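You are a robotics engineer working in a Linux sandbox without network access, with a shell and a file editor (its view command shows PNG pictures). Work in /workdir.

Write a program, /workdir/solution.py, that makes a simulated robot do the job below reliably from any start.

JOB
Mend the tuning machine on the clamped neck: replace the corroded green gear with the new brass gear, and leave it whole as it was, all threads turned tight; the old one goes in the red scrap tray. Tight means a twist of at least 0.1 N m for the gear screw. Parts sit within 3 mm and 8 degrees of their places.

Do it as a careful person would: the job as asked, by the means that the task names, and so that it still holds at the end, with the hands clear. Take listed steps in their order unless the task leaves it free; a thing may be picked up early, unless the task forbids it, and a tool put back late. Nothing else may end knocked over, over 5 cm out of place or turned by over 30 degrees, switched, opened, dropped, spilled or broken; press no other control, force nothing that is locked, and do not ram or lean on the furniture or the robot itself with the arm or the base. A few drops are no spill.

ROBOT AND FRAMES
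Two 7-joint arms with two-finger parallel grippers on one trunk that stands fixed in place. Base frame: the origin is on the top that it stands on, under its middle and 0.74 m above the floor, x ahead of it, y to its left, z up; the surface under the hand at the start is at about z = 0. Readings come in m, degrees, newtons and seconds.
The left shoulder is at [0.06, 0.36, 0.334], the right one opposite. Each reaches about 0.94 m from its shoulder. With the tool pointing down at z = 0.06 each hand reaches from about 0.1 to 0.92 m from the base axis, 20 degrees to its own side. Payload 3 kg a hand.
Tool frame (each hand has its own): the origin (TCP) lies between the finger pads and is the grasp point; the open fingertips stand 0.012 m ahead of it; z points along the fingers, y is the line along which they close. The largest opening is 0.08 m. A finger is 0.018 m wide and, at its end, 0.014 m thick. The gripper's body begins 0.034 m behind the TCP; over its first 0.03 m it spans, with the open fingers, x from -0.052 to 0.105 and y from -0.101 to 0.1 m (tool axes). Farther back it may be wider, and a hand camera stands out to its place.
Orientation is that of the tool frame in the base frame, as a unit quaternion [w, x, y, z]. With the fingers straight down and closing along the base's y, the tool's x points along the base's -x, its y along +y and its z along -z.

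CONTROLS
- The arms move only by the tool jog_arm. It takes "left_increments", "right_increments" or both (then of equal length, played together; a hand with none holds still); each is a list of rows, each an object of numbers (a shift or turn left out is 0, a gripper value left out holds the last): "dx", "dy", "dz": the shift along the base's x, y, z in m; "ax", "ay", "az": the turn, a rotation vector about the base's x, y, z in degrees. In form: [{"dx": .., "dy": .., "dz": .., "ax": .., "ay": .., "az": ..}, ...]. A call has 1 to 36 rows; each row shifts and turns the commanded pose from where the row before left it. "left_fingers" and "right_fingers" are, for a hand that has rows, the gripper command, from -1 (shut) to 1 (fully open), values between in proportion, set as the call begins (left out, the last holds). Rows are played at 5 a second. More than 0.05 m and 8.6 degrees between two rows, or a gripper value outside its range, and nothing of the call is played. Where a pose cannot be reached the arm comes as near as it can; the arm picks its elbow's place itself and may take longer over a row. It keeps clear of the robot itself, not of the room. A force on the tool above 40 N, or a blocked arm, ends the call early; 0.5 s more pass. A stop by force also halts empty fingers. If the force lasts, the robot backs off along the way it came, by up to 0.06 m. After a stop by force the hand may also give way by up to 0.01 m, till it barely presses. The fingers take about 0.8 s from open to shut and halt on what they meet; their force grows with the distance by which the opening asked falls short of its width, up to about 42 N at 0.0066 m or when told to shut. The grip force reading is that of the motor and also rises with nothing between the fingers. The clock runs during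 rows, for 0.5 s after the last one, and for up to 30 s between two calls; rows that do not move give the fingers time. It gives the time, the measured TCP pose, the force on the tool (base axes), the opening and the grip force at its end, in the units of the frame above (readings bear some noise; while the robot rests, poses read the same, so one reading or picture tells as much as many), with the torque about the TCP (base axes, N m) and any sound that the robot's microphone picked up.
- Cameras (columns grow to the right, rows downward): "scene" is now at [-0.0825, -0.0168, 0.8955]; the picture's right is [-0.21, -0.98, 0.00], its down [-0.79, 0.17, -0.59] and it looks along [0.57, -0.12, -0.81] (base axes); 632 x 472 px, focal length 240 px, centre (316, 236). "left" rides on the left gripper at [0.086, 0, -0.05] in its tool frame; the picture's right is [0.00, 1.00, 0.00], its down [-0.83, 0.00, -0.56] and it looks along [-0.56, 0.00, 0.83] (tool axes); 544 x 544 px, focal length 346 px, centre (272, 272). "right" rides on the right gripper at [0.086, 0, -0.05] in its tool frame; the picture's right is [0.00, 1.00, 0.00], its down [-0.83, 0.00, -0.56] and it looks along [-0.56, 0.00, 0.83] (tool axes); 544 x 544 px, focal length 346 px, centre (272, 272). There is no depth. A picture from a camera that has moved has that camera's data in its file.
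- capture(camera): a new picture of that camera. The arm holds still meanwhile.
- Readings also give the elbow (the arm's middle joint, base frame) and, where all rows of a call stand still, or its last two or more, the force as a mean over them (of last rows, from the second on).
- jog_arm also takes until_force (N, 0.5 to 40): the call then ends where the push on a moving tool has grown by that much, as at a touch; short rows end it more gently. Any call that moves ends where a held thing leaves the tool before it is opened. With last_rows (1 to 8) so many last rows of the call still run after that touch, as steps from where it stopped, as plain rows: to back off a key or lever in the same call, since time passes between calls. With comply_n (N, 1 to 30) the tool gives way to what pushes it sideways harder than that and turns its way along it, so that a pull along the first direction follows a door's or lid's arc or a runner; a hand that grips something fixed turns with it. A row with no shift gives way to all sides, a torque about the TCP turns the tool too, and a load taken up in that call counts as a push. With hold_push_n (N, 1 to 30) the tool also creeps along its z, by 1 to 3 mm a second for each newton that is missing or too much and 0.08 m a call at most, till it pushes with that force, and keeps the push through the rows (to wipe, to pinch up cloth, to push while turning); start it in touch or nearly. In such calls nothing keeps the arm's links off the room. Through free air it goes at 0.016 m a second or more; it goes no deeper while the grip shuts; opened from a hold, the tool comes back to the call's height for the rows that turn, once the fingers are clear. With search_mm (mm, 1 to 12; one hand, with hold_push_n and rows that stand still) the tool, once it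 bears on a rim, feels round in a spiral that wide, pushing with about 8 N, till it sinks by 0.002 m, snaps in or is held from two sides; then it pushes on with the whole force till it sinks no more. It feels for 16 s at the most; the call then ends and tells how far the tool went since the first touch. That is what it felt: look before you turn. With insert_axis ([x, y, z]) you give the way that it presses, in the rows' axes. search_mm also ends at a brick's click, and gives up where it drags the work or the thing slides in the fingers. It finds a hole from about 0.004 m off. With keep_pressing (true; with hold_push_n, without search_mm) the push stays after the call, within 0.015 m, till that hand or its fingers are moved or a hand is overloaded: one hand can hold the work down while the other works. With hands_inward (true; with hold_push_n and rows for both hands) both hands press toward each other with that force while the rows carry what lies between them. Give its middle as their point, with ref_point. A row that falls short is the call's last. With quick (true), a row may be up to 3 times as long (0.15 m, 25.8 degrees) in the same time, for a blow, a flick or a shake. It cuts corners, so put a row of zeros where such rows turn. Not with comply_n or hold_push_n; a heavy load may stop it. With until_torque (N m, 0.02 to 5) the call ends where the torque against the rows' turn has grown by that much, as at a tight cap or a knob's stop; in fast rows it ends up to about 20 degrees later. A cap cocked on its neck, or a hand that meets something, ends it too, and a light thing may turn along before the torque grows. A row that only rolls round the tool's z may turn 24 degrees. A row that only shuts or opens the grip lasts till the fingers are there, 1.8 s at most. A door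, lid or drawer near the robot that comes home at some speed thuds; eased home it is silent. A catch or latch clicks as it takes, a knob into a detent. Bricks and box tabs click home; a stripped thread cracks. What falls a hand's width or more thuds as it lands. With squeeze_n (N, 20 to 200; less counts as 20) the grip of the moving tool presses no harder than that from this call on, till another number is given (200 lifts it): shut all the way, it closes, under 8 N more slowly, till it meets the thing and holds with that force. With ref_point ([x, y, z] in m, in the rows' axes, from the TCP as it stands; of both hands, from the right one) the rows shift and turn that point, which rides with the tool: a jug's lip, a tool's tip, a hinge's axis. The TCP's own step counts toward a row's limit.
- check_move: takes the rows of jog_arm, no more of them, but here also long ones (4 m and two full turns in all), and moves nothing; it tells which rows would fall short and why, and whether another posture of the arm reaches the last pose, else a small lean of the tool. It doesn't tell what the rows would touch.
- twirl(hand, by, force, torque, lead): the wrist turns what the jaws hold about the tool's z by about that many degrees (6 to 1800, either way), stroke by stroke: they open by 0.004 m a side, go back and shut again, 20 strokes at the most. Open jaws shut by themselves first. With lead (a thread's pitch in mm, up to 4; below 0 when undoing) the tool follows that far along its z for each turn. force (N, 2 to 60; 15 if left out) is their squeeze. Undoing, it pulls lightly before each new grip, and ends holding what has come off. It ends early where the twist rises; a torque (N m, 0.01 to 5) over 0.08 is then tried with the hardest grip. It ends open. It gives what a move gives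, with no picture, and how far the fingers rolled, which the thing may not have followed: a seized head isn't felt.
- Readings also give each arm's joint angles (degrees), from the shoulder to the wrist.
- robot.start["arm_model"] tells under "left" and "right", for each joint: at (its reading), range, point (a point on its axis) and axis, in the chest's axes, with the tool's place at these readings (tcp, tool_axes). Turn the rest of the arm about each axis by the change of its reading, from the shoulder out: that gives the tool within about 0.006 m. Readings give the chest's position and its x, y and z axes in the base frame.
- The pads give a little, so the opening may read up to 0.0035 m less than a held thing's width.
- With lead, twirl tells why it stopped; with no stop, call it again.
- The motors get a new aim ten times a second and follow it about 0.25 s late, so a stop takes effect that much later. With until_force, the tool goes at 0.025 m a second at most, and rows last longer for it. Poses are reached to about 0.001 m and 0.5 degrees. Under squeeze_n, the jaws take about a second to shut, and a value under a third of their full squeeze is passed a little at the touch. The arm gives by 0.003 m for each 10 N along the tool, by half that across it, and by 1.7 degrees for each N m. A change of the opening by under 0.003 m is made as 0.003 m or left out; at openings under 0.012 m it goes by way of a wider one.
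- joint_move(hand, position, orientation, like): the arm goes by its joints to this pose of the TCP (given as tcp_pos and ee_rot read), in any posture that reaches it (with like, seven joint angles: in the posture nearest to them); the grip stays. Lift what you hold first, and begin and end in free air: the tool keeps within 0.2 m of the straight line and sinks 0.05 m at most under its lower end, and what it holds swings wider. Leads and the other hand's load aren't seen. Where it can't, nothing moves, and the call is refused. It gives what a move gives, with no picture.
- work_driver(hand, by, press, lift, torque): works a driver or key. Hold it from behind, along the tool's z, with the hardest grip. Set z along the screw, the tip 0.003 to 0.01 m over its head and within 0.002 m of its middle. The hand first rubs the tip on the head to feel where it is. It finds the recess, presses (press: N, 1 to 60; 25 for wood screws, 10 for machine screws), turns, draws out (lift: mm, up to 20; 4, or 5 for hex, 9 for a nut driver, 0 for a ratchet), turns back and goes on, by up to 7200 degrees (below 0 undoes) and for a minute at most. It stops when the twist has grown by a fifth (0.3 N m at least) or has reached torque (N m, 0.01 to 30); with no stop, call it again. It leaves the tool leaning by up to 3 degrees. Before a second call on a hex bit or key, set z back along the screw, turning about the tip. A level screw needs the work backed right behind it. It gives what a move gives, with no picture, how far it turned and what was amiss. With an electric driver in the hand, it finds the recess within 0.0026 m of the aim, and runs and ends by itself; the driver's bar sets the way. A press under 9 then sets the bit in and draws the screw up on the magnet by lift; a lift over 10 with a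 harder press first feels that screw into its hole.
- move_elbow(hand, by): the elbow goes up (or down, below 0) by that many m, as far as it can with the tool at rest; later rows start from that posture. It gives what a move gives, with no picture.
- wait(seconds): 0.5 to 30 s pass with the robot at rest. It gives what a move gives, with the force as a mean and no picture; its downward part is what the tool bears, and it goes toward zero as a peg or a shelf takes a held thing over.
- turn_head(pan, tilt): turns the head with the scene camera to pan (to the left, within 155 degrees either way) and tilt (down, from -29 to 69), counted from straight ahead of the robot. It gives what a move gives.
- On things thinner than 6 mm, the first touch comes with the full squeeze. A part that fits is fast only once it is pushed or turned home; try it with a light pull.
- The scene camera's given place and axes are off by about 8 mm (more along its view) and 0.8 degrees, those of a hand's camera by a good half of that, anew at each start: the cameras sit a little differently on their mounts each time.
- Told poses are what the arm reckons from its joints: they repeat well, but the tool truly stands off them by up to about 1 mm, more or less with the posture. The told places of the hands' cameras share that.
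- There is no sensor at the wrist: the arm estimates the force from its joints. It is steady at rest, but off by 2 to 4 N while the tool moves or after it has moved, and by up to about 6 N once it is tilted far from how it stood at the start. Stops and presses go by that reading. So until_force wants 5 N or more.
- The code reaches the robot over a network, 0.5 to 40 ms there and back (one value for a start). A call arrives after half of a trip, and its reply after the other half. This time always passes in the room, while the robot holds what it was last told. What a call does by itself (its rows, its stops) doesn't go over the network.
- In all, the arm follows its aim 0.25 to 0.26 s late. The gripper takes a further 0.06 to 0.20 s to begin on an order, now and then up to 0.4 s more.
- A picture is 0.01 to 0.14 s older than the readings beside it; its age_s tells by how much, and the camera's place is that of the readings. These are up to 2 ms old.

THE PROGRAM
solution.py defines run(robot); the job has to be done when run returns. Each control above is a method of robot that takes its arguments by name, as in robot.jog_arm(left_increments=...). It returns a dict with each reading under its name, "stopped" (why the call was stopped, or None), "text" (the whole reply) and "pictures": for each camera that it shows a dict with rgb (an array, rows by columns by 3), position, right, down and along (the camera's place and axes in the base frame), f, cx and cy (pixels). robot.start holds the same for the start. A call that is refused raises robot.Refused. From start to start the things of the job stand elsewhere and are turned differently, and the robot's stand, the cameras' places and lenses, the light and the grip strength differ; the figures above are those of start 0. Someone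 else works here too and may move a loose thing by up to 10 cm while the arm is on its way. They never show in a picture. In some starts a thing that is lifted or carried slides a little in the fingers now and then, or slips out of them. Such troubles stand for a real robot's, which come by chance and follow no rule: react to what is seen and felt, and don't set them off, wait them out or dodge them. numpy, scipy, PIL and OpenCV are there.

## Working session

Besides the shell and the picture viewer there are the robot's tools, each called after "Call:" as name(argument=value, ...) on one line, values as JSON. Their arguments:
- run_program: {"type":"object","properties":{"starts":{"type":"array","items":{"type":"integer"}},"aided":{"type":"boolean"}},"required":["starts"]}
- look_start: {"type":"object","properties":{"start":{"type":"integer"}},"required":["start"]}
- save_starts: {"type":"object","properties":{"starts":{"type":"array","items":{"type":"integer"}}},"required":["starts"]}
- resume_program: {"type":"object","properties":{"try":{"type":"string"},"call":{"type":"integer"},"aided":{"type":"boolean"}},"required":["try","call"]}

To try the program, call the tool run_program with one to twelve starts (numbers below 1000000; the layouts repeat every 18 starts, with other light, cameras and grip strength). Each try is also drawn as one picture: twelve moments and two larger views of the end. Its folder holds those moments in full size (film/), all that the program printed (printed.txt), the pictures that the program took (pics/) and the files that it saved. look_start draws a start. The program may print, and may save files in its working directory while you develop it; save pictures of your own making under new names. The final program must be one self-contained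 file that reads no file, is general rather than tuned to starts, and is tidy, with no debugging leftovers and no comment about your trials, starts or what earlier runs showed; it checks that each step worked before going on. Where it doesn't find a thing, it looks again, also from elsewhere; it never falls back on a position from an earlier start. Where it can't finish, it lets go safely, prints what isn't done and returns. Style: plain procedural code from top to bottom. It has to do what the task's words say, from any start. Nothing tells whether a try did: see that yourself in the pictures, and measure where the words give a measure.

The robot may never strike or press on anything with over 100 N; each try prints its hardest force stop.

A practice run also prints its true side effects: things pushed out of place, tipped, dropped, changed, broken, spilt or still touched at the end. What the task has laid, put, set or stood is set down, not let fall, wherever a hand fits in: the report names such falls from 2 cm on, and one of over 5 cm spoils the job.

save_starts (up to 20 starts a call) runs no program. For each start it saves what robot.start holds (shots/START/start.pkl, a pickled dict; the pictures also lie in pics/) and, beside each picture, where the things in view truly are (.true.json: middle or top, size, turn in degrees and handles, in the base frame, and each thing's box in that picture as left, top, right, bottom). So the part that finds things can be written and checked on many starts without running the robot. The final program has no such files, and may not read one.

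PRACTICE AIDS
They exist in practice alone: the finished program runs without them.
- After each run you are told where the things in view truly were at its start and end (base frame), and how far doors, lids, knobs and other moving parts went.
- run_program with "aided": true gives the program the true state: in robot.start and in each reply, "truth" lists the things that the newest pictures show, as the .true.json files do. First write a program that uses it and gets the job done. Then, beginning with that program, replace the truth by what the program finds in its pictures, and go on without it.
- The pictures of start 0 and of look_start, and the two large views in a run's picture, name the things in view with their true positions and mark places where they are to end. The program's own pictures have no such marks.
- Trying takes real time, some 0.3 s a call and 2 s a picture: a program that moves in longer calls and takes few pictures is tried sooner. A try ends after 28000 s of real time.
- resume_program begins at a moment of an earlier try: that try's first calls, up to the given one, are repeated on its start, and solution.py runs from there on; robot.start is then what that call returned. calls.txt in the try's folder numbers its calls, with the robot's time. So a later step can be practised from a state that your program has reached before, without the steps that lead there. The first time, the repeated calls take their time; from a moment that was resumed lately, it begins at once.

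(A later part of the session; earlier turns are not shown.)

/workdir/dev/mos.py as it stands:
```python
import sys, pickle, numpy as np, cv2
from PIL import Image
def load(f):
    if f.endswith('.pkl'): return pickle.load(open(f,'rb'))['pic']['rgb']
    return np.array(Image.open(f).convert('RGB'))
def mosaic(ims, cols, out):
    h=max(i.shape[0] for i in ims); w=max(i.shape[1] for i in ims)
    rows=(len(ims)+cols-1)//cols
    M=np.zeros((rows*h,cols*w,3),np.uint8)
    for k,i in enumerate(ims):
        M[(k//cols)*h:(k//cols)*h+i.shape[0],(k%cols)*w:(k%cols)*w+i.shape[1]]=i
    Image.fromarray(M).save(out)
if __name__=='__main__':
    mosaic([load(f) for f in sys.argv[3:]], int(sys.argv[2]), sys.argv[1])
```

```bash
cd /workdir; cat src/h_carry.py src/i_screw.py src/z_run.py
```

```text
# ---------------------------------------------------------- picking and placing
# A plan is the hand's pose at the part, the place from which it comes in, and the jaws' opening.

def plan_hand(robot, name, bottom, yaws, tilts):
    """A plan for jaws round a part that rests on the place bottom, with the first of the tilts that fits; or None."""
    radius, thick = SIZES[name]
    floor = bottom[2] + 0.001
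    for tilt in tilts:
        rise = thick / 6 + FINGERTIP * np.cos(np.radians(tilt)) + FINGER_HALF_WIDTH * abs(np.sin(np.radians(tilt)))
        options = []
        for yaw in yaws:
            for gap in (2 * radius + 0.009, 2 * radius + 0.004):
                pose = (bottom + rise * UP, yaw, tilt)
                room = clearance(pose, gap, floor)
                if room >= 0:
                    options.append((min(room, 0.008) + 0.1 * gap - 1e-5 * abs(yaw - 70), pose, gap))
        for _, pose, gap in sorted(options, key=lambda option: -option[0])[:6]:
            hover = way_in(pose, gap, floor)
            if hover is not None and in_reach(robot, pose):
                return pose, hover, gap
    return None


def yaws_from(yaw, period):
    return np.arange(YAW_RANGE[0] + (yaw - YAW_RANGE[0]) % period, YAW_RANGE[1], period)


def plan_grasp(robot, name, pose, square=False):
    """A plan to grip a part by its rim; with square, upright and along the sides of a gear's hole."""
    radius, thick = SIZES[name]
    ROOM["obstacles"].pop(name, None)
    bottom = pose[0] - thick / 2 * UP
    bottom[2] = max(bottom[2], 0)
    if square:
        return plan_hand(robot, name, bottom, yaws_from(heading(pose[1]), 90), (0,))
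    if lean(pose[1]) > 10:  # only its level diameter offers upright faces
        level = np.degrees(np.arctan2(pose[1][1, 2], pose[1][0, 2]))
        yaws = np.concatenate([yaws_from(level + aside, 180) for aside in (0, -15, 15)])
        return plan_hand(robot, name, bottom, yaws, TILTS) or plan_hand(robot, name, bottom, yaws_from(0, 10), TILTS)
    return plan_hand(robot, name, bottom, yaws_from(ROOM["heading"], 10), TILTS)


def holding(name):
    return 2 * SIZES[name][0] - 0.006 < HAND["gap"] < 2 * SIZES[name][0] + 0.002


def take_hold(robot, name, part, plan):
    """Come in, make sure that the part still lies there, and shut the jaws on it."""
    (place, yaw, tilt), hover, gap = plan
    grip(robot, gap)
    if not travel(robot, (hover, yaw, tilt)):
        return False
    view = take_view(robot)
    seen, score = fit_part(name, [view], part, (0.003, 0.003, 0), (0, 0, 0 if name == "washer" else 6))
    if score < STILL_THERE:
        return False
    middle = HAND["place"] + seen[0] - tool_place(view)
    goal = middle + place - part[0]
    slide(robot, goal + hover - place - HAND["place"])
    if not ease(robot, goal - HAND["place"]):
        slide(robot, 0.001 * UP)
    if np.linalg.norm(HAND["place"] - goal) < 0.0035:
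        HAND["load"] = (middle - HAND["place"]) @ HAND["axes"] * [1, 0, 1]
        grip(robot, 0)
        if holding(name):
            return True
        grip(robot, gap)
    slide(robot, hover - place)
    return False


def still_holding(name):
    """Whether the part is in the jaws; if it has left them, it is to be sought under the hand."""
    if not holding(name):
        ROOM["places"][name], HAND["part"] = at_height(HAND["place"], 0.03), None
    return holding(name)


def pick_up(robot, name, part, plan):
    if plan is None:
        raise Unfinished(f"the hand cannot get at the {name}")
    if not take_hold(robot, name, part, plan):
        return False
    HAND.update(part=name, square_yaw=HAND["yaw"] + ROOM["heading"] - heading(part[1]))
    slide(robot, plan[1] - plan[0][0], 0.004, until_force=12)
    return still_holding(name)


def let_go(robot, name, gap, way):
    keep_part(name, (HAND["place"] + HAND["axes"] @ HAND["load"], np.eye(3)))
    grip(robot, gap)
    HAND["part"] = None
    slide(robot, way, 0.012)


def set_down(robot, name, choices, yaws):
    """Set the held part down by touch, on the first choice of place and tilt where the hand fits in."""
    plans = filter(None, (plan_hand(robot, name, bottom, yaws, (tilt,)) for bottom, tilt in choices))
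    for (place, yaw, tilt), hover, gap in islice(plans, 4):
        if travel(robot, (hover, yaw, tilt)) and move(robot, (place + 0.008 * UP, yaw, tilt), 0.004, until_force=TOUCH):
            slide(robot, -0.014 * UP, 0.0008, until_force=TOUCH)
        if not still_holding(name):
            return False
        if np.linalg.norm(HAND["place"] - place) < 0.01:
            let_go(robot, name, gap, hover - HAND["place"])
            return True
        slide(robot, hover - HAND["place"] + 0.01 * UP, 0.004)
    raise Unfinished(f"there is no room to set the {name} down")


def centre_over_post(robot, point):
    """Shift the hand sideways till this point of its frame is on the post's axis."""
    for _ in range(3):
        view = take_view(robot)
        miss = at_height(post_seen(view) - tool_place(view) - view["tool"] @ point, 0)
        if np.linalg.norm(miss) < 0.0004:
            break
        slide(robot, miss, 0.003, until_force=10)


def square_up_gear(robot):
    """See how the gear lies in the jaws, and turn the hand so that it is level and square to the post."""
    view = take_view(robot)
    expected = (tool_place(view) + view["tool"] @ HAND["load"], view["tool"] @ np.diag([-1.0, 1, -1]))
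    (place, axes), score = fit_part("new gear", [view], expected, (0.001, 0.001, 0.0005), (1, 3, 12))
    slid, slid_score = fit_part("new gear", [view], expected, (0.006, 0.001, 0.005), (1, 14, 12))
    if slid_score > score + 0.1:
        (place, axes), score = slid, slid_score
    HAND["load"] = (place - tool_place(view)) @ view["tool"]
    slant = np.degrees(np.arcsin(axes[2, 0]))
    yaw = HAND["yaw"] + wrapped(ROOM["heading"] - heading(axes), 90)
    return score > STILL_THERE and move(robot, (HAND["place"], yaw, HAND["tilt"] + slant * (abs(slant) > 3)))


def put_on_post(robot, name, seat):
    """Lower the held part over the post till its underside rests at the height seat; True if it was left there."""
    radius, thick = SIZES[name]
    over = ROOM["origin"] + (seat + FINGERTIP + 0.02) * UP
    if travel(robot, (over, ROOM["heading"] + 90, 0)) and holding(name) and (name == "washer" or square_up_gear(robot)):
        centre_over_post(robot, HAND["load"])
        resting = seat + thick / 2 - (HAND["axes"] @ HAND["load"])[2]
        ease(robot, (resting - 0.004 - HAND["place"][2]) * UP, 0.017)
        if name != "washer" and holding(name) and HAND["place"][2] > resting + 0.003:
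            jog(robot, [row()] * 3, hold_push_n=9, search_mm=2)
        if holding(name) and HAND["place"][2] < resting + (0.007 if name == "washer" else 0.004):
            let_go(robot, name, 2 * radius + 0.004, 0.03 * UP)
            return True
        slide(robot, (over[2] - HAND["place"][2]) * UP, 0.004)
    if still_holding(name):
        lay_aside(robot, name)
    return False


def lay_aside(robot, name):
    """Set the held part down on the open table; a gear with its hole square to the post."""
    yaws = yaws_from(0, 15) if name == "washer" else yaws_from(HAND["square_yaw"], 90)
    return set_down(robot, name, product(free_spots(ROOM["table view"]), [HAND["tilt"]]), yaws)


def lay_in_tray(robot, name):
    """Deep in the tray and level if possible; where the keys cramp the hand, tilted or from just above the floor."""
    spots = level_grid(ROOM["tray"][0] + TRAY_FLOOR * UP, 0.036, 0.006).reshape(-1, 3)
    spots = sorted(spots[depth_in_tray(spots) > GEAR_RADIUS + 0.006], key=lambda spot: -depth_in_tray(spot))
    choices = [(spot + height * UP, HAND["tilt"] + tilt)
               for tilt, height, spot in product((0, -12, 15, 25, 35), (0, 0.005, 0.01), spots)]
    return set_down(robot, name, choices, yaws_from(ROOM["heading"], 15))


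# -------------------------------------------------------------- turning the screw

def come_over_screw(robot, gap):
    grip(robot, gap)
    if not travel(robot, (ROOM["origin"] + (HEAD_TOP + FINGERTIP + 0.022) * UP, np.mean(YAW_RANGE), 0)):
        raise Unfinished("the way to the screw is blocked")
    slide(robot, -0.012 * UP)
    centre_over_post(robot, NONE)


def feel_head(robot):
    """The height of the screw's head, by a touch with the shut jaws."""
    come_over_screw(robot, 0)
    if slide(robot, -0.014 * UP, 0.0006, until_force=5):
        raise Unfinished("there is no screw on the post")
    note(robot.wait(seconds=0.5))
    height = HAND["place"][2] - FINGERTIP
    slide(robot, 0.01 * UP)
    return height


def roll(robot, yaw, pace=23):
    """Turn the hand about its own axis to this yaw, by at most pace degrees a row."""
    count = 1 + int(abs(yaw - HAND["yaw"]) / pace)
    return jog(robot, [row(turn=(HAND["yaw"] - yaw) / count * HAND["axes"][:, 2])] * count)


def jaws_round_head(robot):
    come_over_screw(robot, SCREW_OPENING)
    if not ease(robot, (WASHER_TOP + 0.001 + FINGERTIP - HAND["place"][2]) * UP):
        slide(robot, 0.001 * UP)
    centre_over_post(robot, NONE)


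def stroke(robot, tighten, pace):
    """Turn the screw by its head through the wrist's whole range; False if the jaws do not find the head."""
    start, end = YAW_RANGE[::-1] if tighten else YAW_RANGE
    follow = (-0.0005 if tighten else 0.0005) * UP
    roll(robot, start)
    grip(robot, 0)
    held = 2 * HEAD_RADIUS - 0.004 < HAND["gap"] < 2 * HEAD_RADIUS + 0.001
    turned_through = held and slide(robot, follow) and roll(robot, end, pace)
    grip(robot, SCREW_OPENING)
    return turned_through and slide(robot, -follow)


def turn_screw(robot, strokes, tighten, pace=23):
    """True if all the strokes were made."""
    jaws_round_head(robot)
    made = all(stroke(robot, tighten, pace) for _ in range(strokes))
    roll(robot, np.mean(YAW_RANGE))
    slide(robot, 0.025 * UP)
    return made


# ---------------------------------------------------------------- the job's steps

def on_post(name, pose, views, seat):
    post = np.mean([post_seen(view) for view in views], 0)
    return (flat_distance(pose[0], post) < 0.0015 and lean(pose[1]) < 6
            and abs(pose[0][2] - SIZES[name][1] / 2 - seat) < 0.002)


def look_things_over(robot):
    """Nothing is taken apart before the tray and the new gear have been seen."""
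    keep_part("old gear", (ROOM["origin"] + (GEAR_TOP - GEAR_THICK / 2) * UP, np.eye(3)))
    keep_part("washer", (ROOM["origin"] + (WASHER_TOP - WASHER_THICK / 2) * UP, np.eye(3)))
    ROOM["table view"] = find_tray(robot)
    locate(robot, "new gear")


def undo_screw(robot):
    """A touch on the head, whose height is known, first corrects the hand's height."""
    ROOM["droop"] = np.clip(feel_head(robot) - HEAD_TOP, -0.003, 0.003)
    ROOM["offset"] = ROOM["offset"] - ROOM["droop"] * UP
    strokes = THREAD_STROKES
    for _ in range(ATTEMPTS):
        made = turn_screw(robot, strokes, False)
        left = 1 - (feel_head(robot) - HEAD_TOP) / THREAD_LENGTH
        if made and left < 0.25:
            return
        strokes = 1 + max(1, round(left * THREAD_STROKES))
    raise Unfinished("the screw does not come up")


def take_off_screw(robot):
    """The washer is lifted with the loose screw hanging in it, and the two are stood on the table."""
    for _ in range(ATTEMPTS):
        pose, views = locate(robot, "washer")
        if pose[0][2] < 0.03:
            return
        plan = plan_grasp(robot, "washer", pose)
        if not pick_up(robot, "washer", pose, plan):
            continue
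        if HAND["stopped"]:  # the thread still holds the screw
            move(robot, plan[0], 0.002, until_force=TOUCH)
            let_go(robot, "washer", plan[2], 0.03 * UP)
            turn_screw(robot, 2, False)
        else:
            lay_aside(robot, "washer")
    raise Unfinished("the screw and its washer do not come off")


def scrap_old_gear(robot):
    placed = False
    for _ in range(ATTEMPTS):
        find_tray(robot)
        pose, _ = locate(robot, "old gear")
        if placed and depth_in_tray(pose[0]) > 0.01 and pose[0][2] < TRAY_FLOOR + GEAR_THICK:
            return
        placed = pick_up(robot, "old gear", pose, plan_grasp(robot, "old gear", pose)) and lay_in_tray(robot, "old gear")
    raise Unfinished("the old gear does not get into the tray")


def fit_new_gear(robot):
    for _ in range(ATTEMPTS):
        pose, views = locate(robot, "new gear")
        if on_post("new gear", pose, views, PLATE_TOP):
            return
        plan = plan_grasp(robot, "new gear", pose, square=True) if lean(pose[1]) < 10 else None
        if not pick_up(robot, "new gear", pose, plan or plan_grasp(robot, "new gear", pose)):
            continue
        if plan:
            put_on_post(robot, "new gear", PLATE_TOP)
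        else:
            lay_aside(robot, "new gear")
    raise Unfinished("the new gear does not go on its post")


def put_back_screw(robot):
    for _ in range(ATTEMPTS):
        pose, views = locate(robot, "washer")
        if on_post("washer", pose, views, GEAR_TOP):
            return
        plan = plan_grasp(robot, "washer", pose)
        if not pick_up(robot, "washer", pose, plan):
            continue
        if plan[0][2] == 0:
            put_on_post(robot, "washer", GEAR_TOP)
        else:
            lay_aside(robot, "washer")
    raise Unfinished("the screw and its washer do not go back")


def tighten_screw(robot):
    """Run the screw home, and then draw it up with slow strokes in which the hardest grip slips on its head."""
    strokes = THREAD_STROKES
    for _ in range(ATTEMPTS):
        turn_screw(robot, strokes, True)
        left = (feel_head(robot) - HEAD_TOP) / THREAD_LENGTH
        if left < 0.2 and turn_screw(robot, SLOW_STROKES, True, pace=5):
            return
        strokes = 1 + max(1, round(left * THREAD_STROKES))
    raise Unfinished("the screw does not go home")


def withdraw(robot):
    """Put down whatever is still held, and lift the open hand clear."""
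    with suppress(Unfinished):
        if HAND["part"] and holding(HAND["part"]):
            lay_aside(robot, HAND["part"])
    if HAND["part"] and holding(HAND["part"]):  # no free place: it is left on whatever lies under it
        slide(robot, -HAND["place"][2] * UP, 0.002, until_force=TOUCH)
    grip(robot, HAND["gap"] + 0.006)
    rise(robot)


def run(robot):
    ROOM.update(mount=np.zeros(7), white=np.ones(3), offset=NONE, droop=0.0, obstacles={}, places={})
    HAND["part"] = None
    note(robot.start)
    steps = [("find the machine", survey), ("find the tray and the new gear", look_things_over),
             ("undo the screw", undo_screw), ("take off the screw and washer", take_off_screw),
             ("put the old gear in the tray", scrap_old_gear), ("fit the new gear", fit_new_gear),
             ("put back the washer and screw", put_back_screw), ("tighten the screw", tighten_screw)]
    for number, (_, step) in enumerate(steps):
        try:
            step(robot)
        except (Unfinished, robot.Refused) as trouble:
            print(f"Stopped, since {trouble}. Not done: " + ", ".join(words for words, _ in steps[number:]) + ".")
            break
    else:
        print("The new gear is on, its screw is tight and the old gear lies in the tray.")
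    withdraw(robot)
```

```bash
cd /workdir; cat dev/wrap.py; echo ------; cat dev/full.py; echo ------; cat dev/drv0.py; echo -----; cat dev/drv1.py; echo ----; cat dev/off.py; echo ---; cat dev/L; ls runs | tail -30
```

```text
# ---- development wrapper
import pickle, builtins, time, traceback
np.set_printoptions(precision=4, suppress=True, linewidth=200)
_LOG = open('log.txt', 'w'); _D = {'n': 0, 'depth': 0, 'truth': {}, 'clock': 0, 'calls': 0}
def log(*a):
    builtins.print('%4d %6.1f' % (_D['calls'], _D['clock']), '  ' * _D['depth'], *a, file=_LOG); _LOG.flush()
def mm(p):
    p = np.asarray(p, float)
    return '(' + ' '.join('%.1f' % x for x in (p - ROOM.get('origin', 0)) * 1e3) + ')'
def fmt(x):
    if isinstance(x, np.ndarray):
        if x.shape == (3,): return mm(x)
        if x.shape == (3, 3): return 'h%.1f l%.1f' % (heading(x), lean(x))
        return 'arr%s' % (x.shape,)
    if isinstance(x, (tuple, list)): return '[' + ', '.join(fmt(y) for y in x[:6]) + ']'
    if isinstance(x, dict): return 'v%s' % x.get('n', '?')
    if isinstance(x, (float, np.floating)): return '%.4g' % x
    if isinstance(x, (str, bool, int, type(None), np.bool_, np.integer)): return str(x)
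    return ''
class Spy:
    def __init__(self, robot): self._r = robot; self.start = robot.start; self.Refused = robot.Refused
    def __getattr__(self, name):
        f = getattr(self._r, name)
        def call(**k):
            r = f(**k); _D['calls'] += 1
            _D['clock'] = r.get('clock', _D['clock']); _D['last'] = r
            for t in r.get('truth') or []: _D['truth'][t['name']] = t
            if k.get('right_fingers') == -1 and 0.007 < r['right_finger_gap'] < 0.012 and 'grip' not in _D: _D['grip'] = 1; log('GRIP', r['right_grasp_force'])
            if r.get('stopped'): log('STOP', r['stopped'][:150], mm(np.array(r['right_tcp_pos']) + ROOM['offset']), r['right_force'], r['right_finger_gap'])
            if name == 'capture':
                _D['n'] += 1
                pickle.dump(dict(pic=r['pictures'][k['camera']], pose=(HAND['place'] - ROOM['offset'], HAND['axes']), gap=HAND['gap'], truth=r.get('truth')), open('v%03d.pkl' % _D['n'], 'wb'))
            return r
        return call
def trace(name, enter=False):
    f = globals().get(name)
    if f is None: return
    def g(*a, **k):
        args = ' '.join(fmt(x) for x in a)
        if enter: log('>', name, args)
        _D['depth'] += 1
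        try: r = f(*a, **k)
        finally: _D['depth'] -= 1
        log('<' if enter else '=', name, '' if enter else args, '->', fmt(r))
        return r
    globals()[name] = g
_make_view = make_view
def make_view(p):
    v = _make_view(p); v['n'] = _D['n']; return v
def save_room(name='room'): pickle.dump(ROOM, open(name + '.pkl', 'wb'))
def tell(*names):
    for n, t in _D['truth'].items():
        if any(x in n for x in names): log('   TRUE', n, mm(t['centre']), t['yaw'], t['tilt'])
------
for _n in ('survey look_things_over undo_screw take_off_screw scrap_old_gear fit_new_gear put_back_screw tighten_screw locate pick_up set_down put_on_post square_up_gear turn_screw find_tray').split(): trace(_n, True)
for _n in ('calibrate stands_on_post part_in_views plan_grasp take_hold on_post post_seen feel_head fit_part screw_in_washer resting_pose').split(): trace(_n)
def after(name, *names):
    f = globals()[name]
    def g(*a, **k):
        r = f(*a, **k); tell(*names); save_room(); return r
    globals()[name] = g
def _locate(robot, name, f=locate):
    r = f(robot, name)
    if name == 'washer': screw_in_washer(r[1], r[0])
    tell(*{'washer': ('washer', 'gear screw'), 'old gear': ('corroded',), 'new gear': ('brass',)}[name]); save_room(); return r
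locate = _locate
after('turn_screw', 'gear screw'); after('square_up_gear', 'brass')
def _move(robot, pose, *a, f=move, **k):
    r = f(robot, pose, *a, **k)
    if not r and not HAND['stopped']: log('SHORT', fmt(pose), fmt(hand_pose()))
    return r
move = _move
def run(robot, f=run):
    f(Spy(robot)); log('END')
------
def run(robot):
    robot = Spy(robot)
    ROOM.update(mount=np.zeros(7), white=np.ones(3), offset=NONE, droop=0.0, obstacles={}, places={})
    note(robot.start); park_left_hand(robot); grip(robot, 0.05); rise(robot)
    def C(n): return np.array(_D['truth'][n]['centre'])
    N = 'green cross screwdriver'
    move(robot, (np.array([0.42, -0.17, 0.36]), 0, 30)); take_view(robot)
    G = at_height(C('corroded green gear'), 0); D = at_height(C(N), 0); ROOM['origin'] = G
    def go(p, yaw, step=0.025, **k): return move(robot, (p, yaw, 0), step, **k)
    def state(tag):
        take_view(robot); t = _D['truth'][N]; log(tag, 'in hand', np.round((C(N) - HAND['place']) @ HAND['axes'] * 1e3, 1), 'room', mm(C(N)), 'yaw', t['yaw'], 'tilt', t['tilt'], 'gap', HAND['gap'], t['foot_top_z'])
        return HAND['gap'] > 0.015
    go(D + 0.35 * UP, 0)
    for k in range(4):
        P = at_height(C(N), 0)
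        go(P + 0.2 * UP, 0); go(P + 0.138 * UP, 0, 0.01); grip(robot, 0); state('gripped')
        ok = slide(robot, 0.05 * UP, 0.004, until_force=12) and go(D + 0.24 * UP, 0) and go(G + 0.24 * UP, 70) and go(G + 0.225 * UP, 70)
        if state('over G') and ok:
            for j in range(6): roll(robot, 30); roll(robot, 110)
            ok = state('worked') and go(G + 0.24 * UP, 70) and go(D + 0.24 * UP, 0) and go(D + 0.19 * UP, 0)
        if not (state('over D') and ok):
            robot.wait(seconds=2); robot.capture(camera='scene'); state('LOST')
            if _D['truth'][N]['tilt'] > 10: return
            grip(robot, 0.05); go(D + 0.24 * UP, 0); continue
        off = C(N) - HAND['place']; slide(robot, at_height(D - HAND['place'] - off * 2.4, 0))
        slide(robot, -0.065 * UP, 0.003, until_force=6); state('in'); grip(robot, 0.05); slide(robot, 0.06 * UP); state('left')
        if _D['truth'][N]['tilt'] > 10: return
-----
def run(robot):
    robot = Spy(robot)
    ROOM.update(mount=np.zeros(7), white=np.ones(3), offset=NONE, droop=0.0, obstacles={}, places={}); HAND['part'] = None
    note(robot.start); survey(robot); save_room()
    G = ROOM['origin']; D = G + [-0.335, -0.091, 0]; top = D + 0.15 * UP
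    for z in (0.138, 0.2, 0.23):
        for tilt in (0, -15, -30):
            log(z, tilt, [(yaw, int(in_reach(robot, (D + z * UP, yaw, tilt))), round(clearance((D + z * UP, yaw, tilt), 0.04) * 1e3)) for yaw in (-30, 0, 60, 120, 180)])
    robot.check_move(right_increments=rows_through(poses_between(hand_pose(), (D + 0.22 * UP, 0, 0), 0.05))); log(_D['last']['text'][:600])
    for target, d, yaw, tilt in ((top, 0.15, 0, CAMERA_LEAN), (top + [0, 0.02, 0], 0.15, 0, CAMERA_LEAN), (D + 0.08 * UP, 0.2, 180, 0), (D + 0.08 * UP, 0.25, 0, 70), (D + 0.08 * UP, 0.25, 90, 70)):
        look(robot, target, d, yaw, tilt); log('view', _D['n'], fmt(hand_pose()))
----
import sys,glob,pickle,json,time,os
sys.path.insert(0,'/workdir/dev')
from mos import load, mosaic
import numpy as np
np.set_printoptions(precision=4, suppress=True, linewidth=170)
for _f in sorted(glob.glob('/workdir/src/*.py')): exec(compile(open(_f).read(),_f,'exec'))
def reset(): ROOM.clear(); ROOM.update(mount=np.zeros(7),white=np.ones(3,np.float32),offset=np.zeros(3),obstacles={},places={},droop=0.0009)
reset()
def V(f):
    d=pickle.load(open(f,'rb')); HAND.update(gap=d.get('gap') or 0.08,place=np.array(d['pose'][0])+ROOM['offset']); v=make_view(d['pic']); v['truth']=d.get('truth'); return v
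def R(run,name='room'):
    reset(); ROOM.update(pickle.load(open(f'/workdir/runs/{run}/{name}.pkl','rb')))
def W(run,k): return V(f'/workdir/runs/{run}/v{k:03d}.pkl')
def T(v,name):
    for t in v['truth'] or []:
        if name in t['name']: return t
STARTS=(0,3,6,8,9,11,12,13,15,16,2,10)
def overlay(v,items,centre,half=50,zoom=4,gain=1.3):
    q=np.round(project(v,centre)).astype(int); pad=np.pad(np.clip(v['rgb']*gain,0,255).astype(np.uint8),((300,300),(300,300),(0,0)))
    q=np.clip(q,-200,700)
    im=cv2.resize(pad[300+q[1]-half:300+q[1]+half,300+q[0]-half:300+q[0]+half],None,fx=zoom,fy=zoom,interpolation=cv2.INTER_CUBIC)
    for (shape,pose),col in zip(items,[(255,0,0),(0,255,255),(255,0,255),(0,0,255)]):
        P=pose[0]+shape[:,:3]@pose[1].T; s=camera(v)[0]-P; a=(s*(shape[:,6:9]@pose[1].T)).sum(1)>0; b=(s*(shape[:,9:12]@pose[1].T)).sum(1)>0
        for p in project(v,P[np.where(shape[:,12]>0,a!=b,a|b)]): cv2.circle(im,tuple(np.round((p-q+half+0.5)*zoom-0.5).astype(int).tolist()),1,col,-1)
    return im
---
#!/bin/bash
# L run [extra grep -v pattern]
grep -v -E "fit_part|resting_pose|on_post |post_seen|part_in_views|take_hold|> locate|find_tray|> pick_up${2:+|$2}" /workdir/runs/$1/log.txt | sed 's/(right hand): //; s/the force on the tool changed by as much as was asked.*as far along as/TOUCH/; s/stopped in //; s/; the commanded pose is now the measured one//; s/   */  /g' | cut -c1-170
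025_start31
025_start32
025_start33
025_start34
025_start35
025_start36
025_start37
025_start38
025_start39
025_start40
025_start41
026_start6
027_start26
028_start6
029_start1
029_start10
029_start14
029_start19
029_start2
029_start20
029_start22
029_start3
029_start4
029_start5
029_start7
029_start8
030_start0
030_start14
030_start6
030_start9
```

```bash
cd /workdir; for r in 030_start0 030_start14; do cat runs/$r/log.txt | cut -c1-250 | tail -22; ls runs/$r | head -40 | tr '\n' ' '; done; cat dev/mos.py; cat dev/tq.py
```

```text
  55   55.2  0.138 0 [(-30, 0, -6), (0, 0, -3), (60, 0, 0), (120, 0, -4), (180, 0, -3)]
  60   55.2  0.138 -15 [(-30, 0, -6), (0, 0, -3), (60, 0, 0), (120, 1, -4), (180, 1, -3)]
  65   55.2  0.138 -30 [(-30, 0, -6), (0, 0, -3), (60, 0, 0), (120, 1, -4), (180, 1, -3)]
  70   55.2  0.2 0 [(-30, 0, 20), (0, 0, 20), (60, 0, 20), (120, 0, 20), (180, 0, 20)]
  75   55.2  0.2 -15 [(-30, 0, 20), (0, 0, 20), (60, 0, 20), (120, 1, 20), (180, 1, 20)]
  80   55.2  0.2 -30 [(-30, 0, 20), (0, 0, 20), (60, 0, 19), (120, 1, 20), (180, 1, 20)]
  85   55.2  0.23 0 [(-30, 1, 20), (0, 1, 20), (60, 1, 20), (120, 1, 20), (180, 1, 20)]
  90   55.2  0.23 -15 [(-30, 0, 20), (0, 0, 20), (60, 0, 20), (120, 1, 20), (180, 1, 20)]
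  95   55.2  0.23 -30 [(-30, 0, 20), (0, 0, 20), (60, 0, 20), (120, 1, 20), (180, 1, 20)]
  96   55.2  every row is in reach
  99   68.1  view 16 [(-292.0 -91.5 211.6), 0.1523, 33.97]
 102   69.9  view 17 [(-292.5 -71.5 210.0), 0.06717, 34.08]
 105   77.1  view 18 [(-307.3 -91.6 194.7), 180, 0.1146]
 109   81.2  view 19 [(-277.4 -91.6 195.0), 127.8, 20.45]
 113   84.8  view 20 [(-313.0 -12.2 205.6), 104.6, 50.92]
calls.txt film film.png log.txt pics printed.txt room.pkl solution.py v001.pkl v002.pkl v003.pkl v004.pkl v005.pkl v006.pkl v007.pkl v008.pkl v009.pkl v010.pkl v011.pkl v012.pkl v013.pkl v014.pkl v015.pkl v016.pkl v017.pkl v018.pkl v019.pkl v020.pkl   54   50.6  0.138 0 [(-30, 1, -5), (0, 1, -7), (60, 1, -2), (120, 1, -2), (180, 1, -7)]
  59   50.6  0.138 -15 [(-30, 1, -4), (0, 0, -7), (60, 0, -2), (120, 1, -2), (180, 1, -7)]
  64   50.6  0.138 -30 [(-30, 1, -3), (0, 1, -7), (60, 1, -2), (120, 1, -4), (180, 1, -7)]
  69   50.6  0.2 0 [(-30, 1, 20), (0, 1, 20), (60, 1, 20), (120, 1, 20), (180, 1, 20)]
  74   50.6  0.2 -15 [(-30, 1, 20), (0, 0, 20), (60, 0, 20), (120, 1, 20), (180, 1, 20)]
  79   50.6  0.2 -30 [(-30, 0, 19), (0, 0, 19), (60, 0, 19), (120, 1, 19), (180, 1, 19)]
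  84   50.6  0.23 0 [(-30, 1, 20), (0, 1, 20), (60, 1, 20), (120, 1, 20), (180, 1, 20)]
  89   50.6  0.23 -15 [(-30, 1, 20), (0, 1, 20), (60, 1, 20), (120, 1, 20), (180, 1, 20)]
  94   50.6  0.23 -30 [(-30, 1, 20), (0, 0, 20), (60, 0, 20), (120, 1, 20), (180, 1, 20)]
  95   50.6  every row is in reach
  98   63.8  view 16 [(-290.5 -90.3 210.3), -0.2432, 33.94]
 101   65.7  view 17 [(-292.0 -71.1 210.3), 0.1018, 34.44]
 104   72.3  view 18 [(-309.4 -90.8 194.9), 180, 0.1146]
 109   81.1  view 19 [(-206.9 -90.9 185.2), 0.09383, 70.05]
 112   85.1  view 20 [(-335.4 37.8 184.6), 89.89, 70.19]
calls.txt film film.png log.txt pics printed.txt room.pkl solution.py v001.pkl v002.pkl v003.pkl v004.pkl v005.pkl v006.pkl v007.pkl v008.pkl v009.pkl v010.pkl v011.pkl v012.pkl v013.pkl v014.pkl v015.pkl v016.pkl v017.pkl v018.pkl v019.pkl v020.pkl import sys, pickle, numpy as np, cv2
from PIL import Image
def load(f):
    if f.endswith('.pkl'): return pickle.load(open(f,'rb'))['pic']['rgb']
    return np.array(Image.open(f).convert('RGB'))
def mosaic(ims, cols, out):
    h=max(i.shape[0] for i in ims); w=max(i.shape[1] for i in ims)
    rows=(len(ims)+cols-1)//cols
    M=np.zeros((rows*h,cols*w,3),np.uint8)
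    for k,i in enumerate(ims):
        M[(k//cols)*h:(k//cols)*h+i.shape[0],(k%cols)*w:(k%cols)*w+i.shape[1]]=i
    Image.fromarray(M).save(out)
if __name__=='__main__':
    mosaic([load(f) for f in sys.argv[3:]], int(sys.argv[2]), sys.argv[1])
def run(robot):
    robot = Spy(robot)
    ROOM.update(pickle.load(open('/workdir/runs/022_start6/room.pkl', 'rb'))); HAND['part'] = None
    note(robot.start)
    def tq(tag):
        r = _D['last']; log(tag, 'yaw %.1f' % HAND['yaw'], 'tq', r['right_wrist_torque'], 'F', r['right_force'], r['right_grasp_force'], r['right_finger_gap'])
    def screw():
        robot.capture(camera='right'); log('   SCREW', _D['truth']['gear screw']['yaw'], _D['truth']['new brass gear']['yaw'])
    jaws_round_head(robot); screw()
    for lim in (0.05, 0.1):
        roll(robot, 195); tq('air before')
        jog(robot, [row(turn=5 * HAND['axes'][:, 2])] * 36, until_torque=lim); tq('air %g' % lim)
    for lim in (0.1, 0.1, 0.12, 0.12, 0.14, 0.16, 0.2, None, None, None, None, 0.1, 0.12, 0.14, 0.16, 0.2):
        roll(robot, 195); tq('open'); grip(robot, 0); tq('shut')
        if lim: jog(robot, [row(turn=3 * HAND['axes'][:, 2])] * 36, until_torque=lim)
        else: roll(robot, -55, 5)
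        tq('lim %s' % lim); note(robot.wait(seconds=0.5)); tq('wait')
        grip(robot, SCREW_OPENING); tq('opened'); screw()
```

```bash
cd /workdir; python dev/mos.py /tmp/m.png 3 runs/030_start14/v016.pkl runs/030_start14/v018.pkl runs/030_start14/v019.pkl runs/030_start9/v016.pkl runs/030_start9/v018.pkl runs/030_start9/v020.pkl; ls runs/029_start1
```

```text
calls.txt
film
film.png
log.txt
pics
printed.txt
solution.py
v001.pkl
v002.pkl
v003.pkl
v004.pkl
v005.pkl
v006.pkl
v007.pkl
v008.pkl
v009.pkl
v010.pkl
v011.pkl
v012.pkl
v013.pkl
v014.pkl
v015.pkl
v016.pkl
v017.pkl
v018.pkl
v019.pkl
v020.pkl
v021.pkl
v022.pkl
v023.pkl
v024.pkl
v025.pkl
```

View /tmp/m.png

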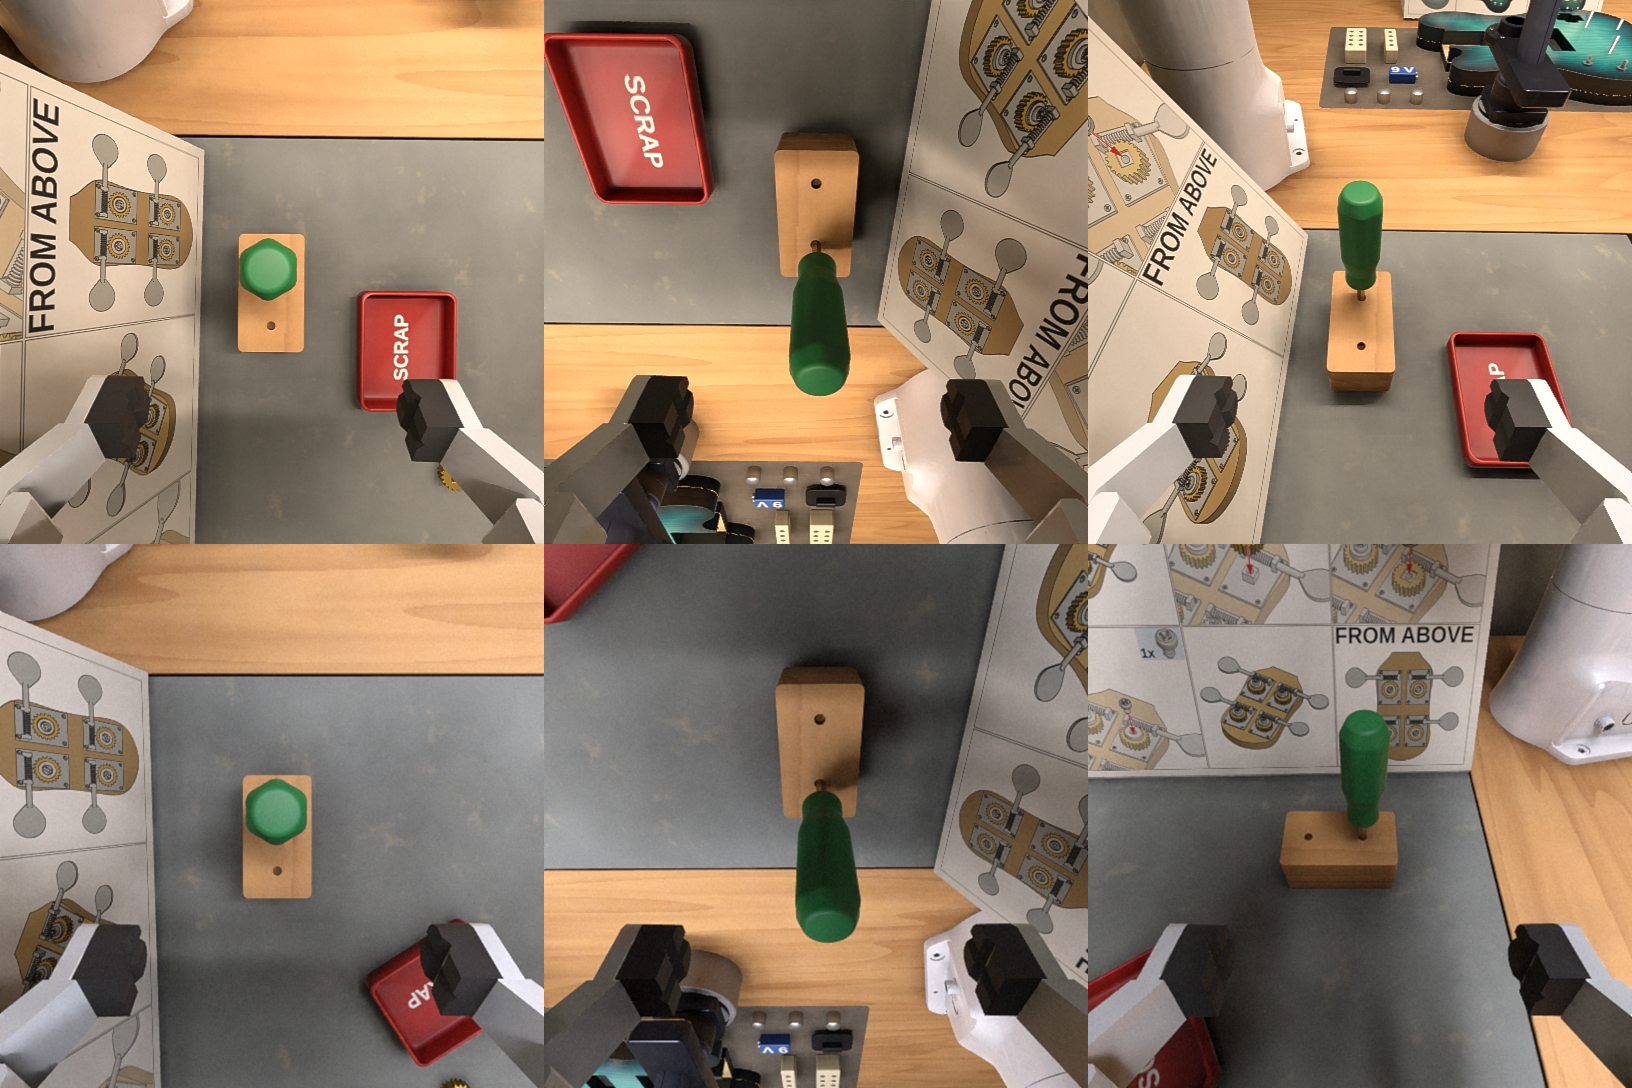

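```bash
cd /workdir; cat runs/029_start1/log.txt | cut -c1-200 | head -14; python dev/mos.py /tmp/m.png 3 runs/029_start1/v002.pkl runs/029_start1/v003.pkl runs/029_start1/v005.pkl
```

```text
  13   17.3  gripped in hand [ 0.3 -0.2 56.5] room (-335.0 -91.0 82.0) yaw 180.0 tilt 0 gap 0.0248 [0.004, 0.159]
  19   26.7  over G in hand [ 0.5  0.2 56.7] room (0.0 0.0 169.0) yaw -110.0 tilt 0 gap 0.0248 [0.091, 0.247]
  33   43.5  worked in hand [ 0.2  0.5 56.4] room (0.0 -1.0 169.0) yaw -71.0 tilt 0 gap 0.0248 [0.091, 0.246]
  38   50.6  over D in hand [ 0.9 -0.2 57.5] room (-337.0 -91.0 133.0) yaw -180.0 tilt 0 gap 0.0248 [0.056, 0.211]
  40   53.1  STOP stopped in row 6 (right hand): the force on the tool changed by as much as was asked; the commanded pose now lies on the row's line, as far along as t (-331.9 -90.3 177.8) [0.3, 0.1,
  42   54.1  in in hand [ 0.9  0.6 56.8] room (-333.0 -90.0 121.0) yaw -180.0 tilt 1 gap 0.0248 [0.043, 0.199]
  46   57.7  left in hand [  3.5  -1.5 156.6] room (-336.0 -92.0 82.0) yaw -180.0 tilt 2 gap 0.0497 [0.003, 0.16]
  51   63.0  gripped in hand [-0.5  0.9 56.9] room (-336.0 -90.0 82.0) yaw -180.0 tilt 1 gap 0.0248 [0.004, 0.159]
  57   72.6  over G in hand [-0.6  0.7 67.5] room (0.0 0.0 157.0) yaw -110.0 tilt 0 gap 0.0245 [0.079, 0.235]
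  71   89.8  worked in hand [ 0.1 -0.1 71. ] room (0.0 -1.0 154.0) yaw -71.0 tilt 0 gap 0.0245 [0.076, 0.231]
  76   96.8  over D in hand [ 0.1  0.2 71.6] room (-335.0 -91.0 118.0) yaw -180.0 tilt 0 gap 0.0245 [0.041, 0.196]
  78  101.0  STOP stopped in row 14 (right hand): the force on the tool changed by as much as was asked; the commanded pose now lies on the row's line, as far along as  (-334.0 -90.2 152.6) [-1.1, -0.
  80  102.0  in in hand [-0.1  0.6 70.6] room (-334.0 -90.0 82.0) yaw -180.0 tilt 0 gap 0.0245 [0.004, 0.159]
  84  105.6  left in hand [  2.3   1.6 130.7] room (-337.0 -90.0 82.0) yaw -180.0 tilt 2 gap 0.0504 [0.004, 0.159]
```

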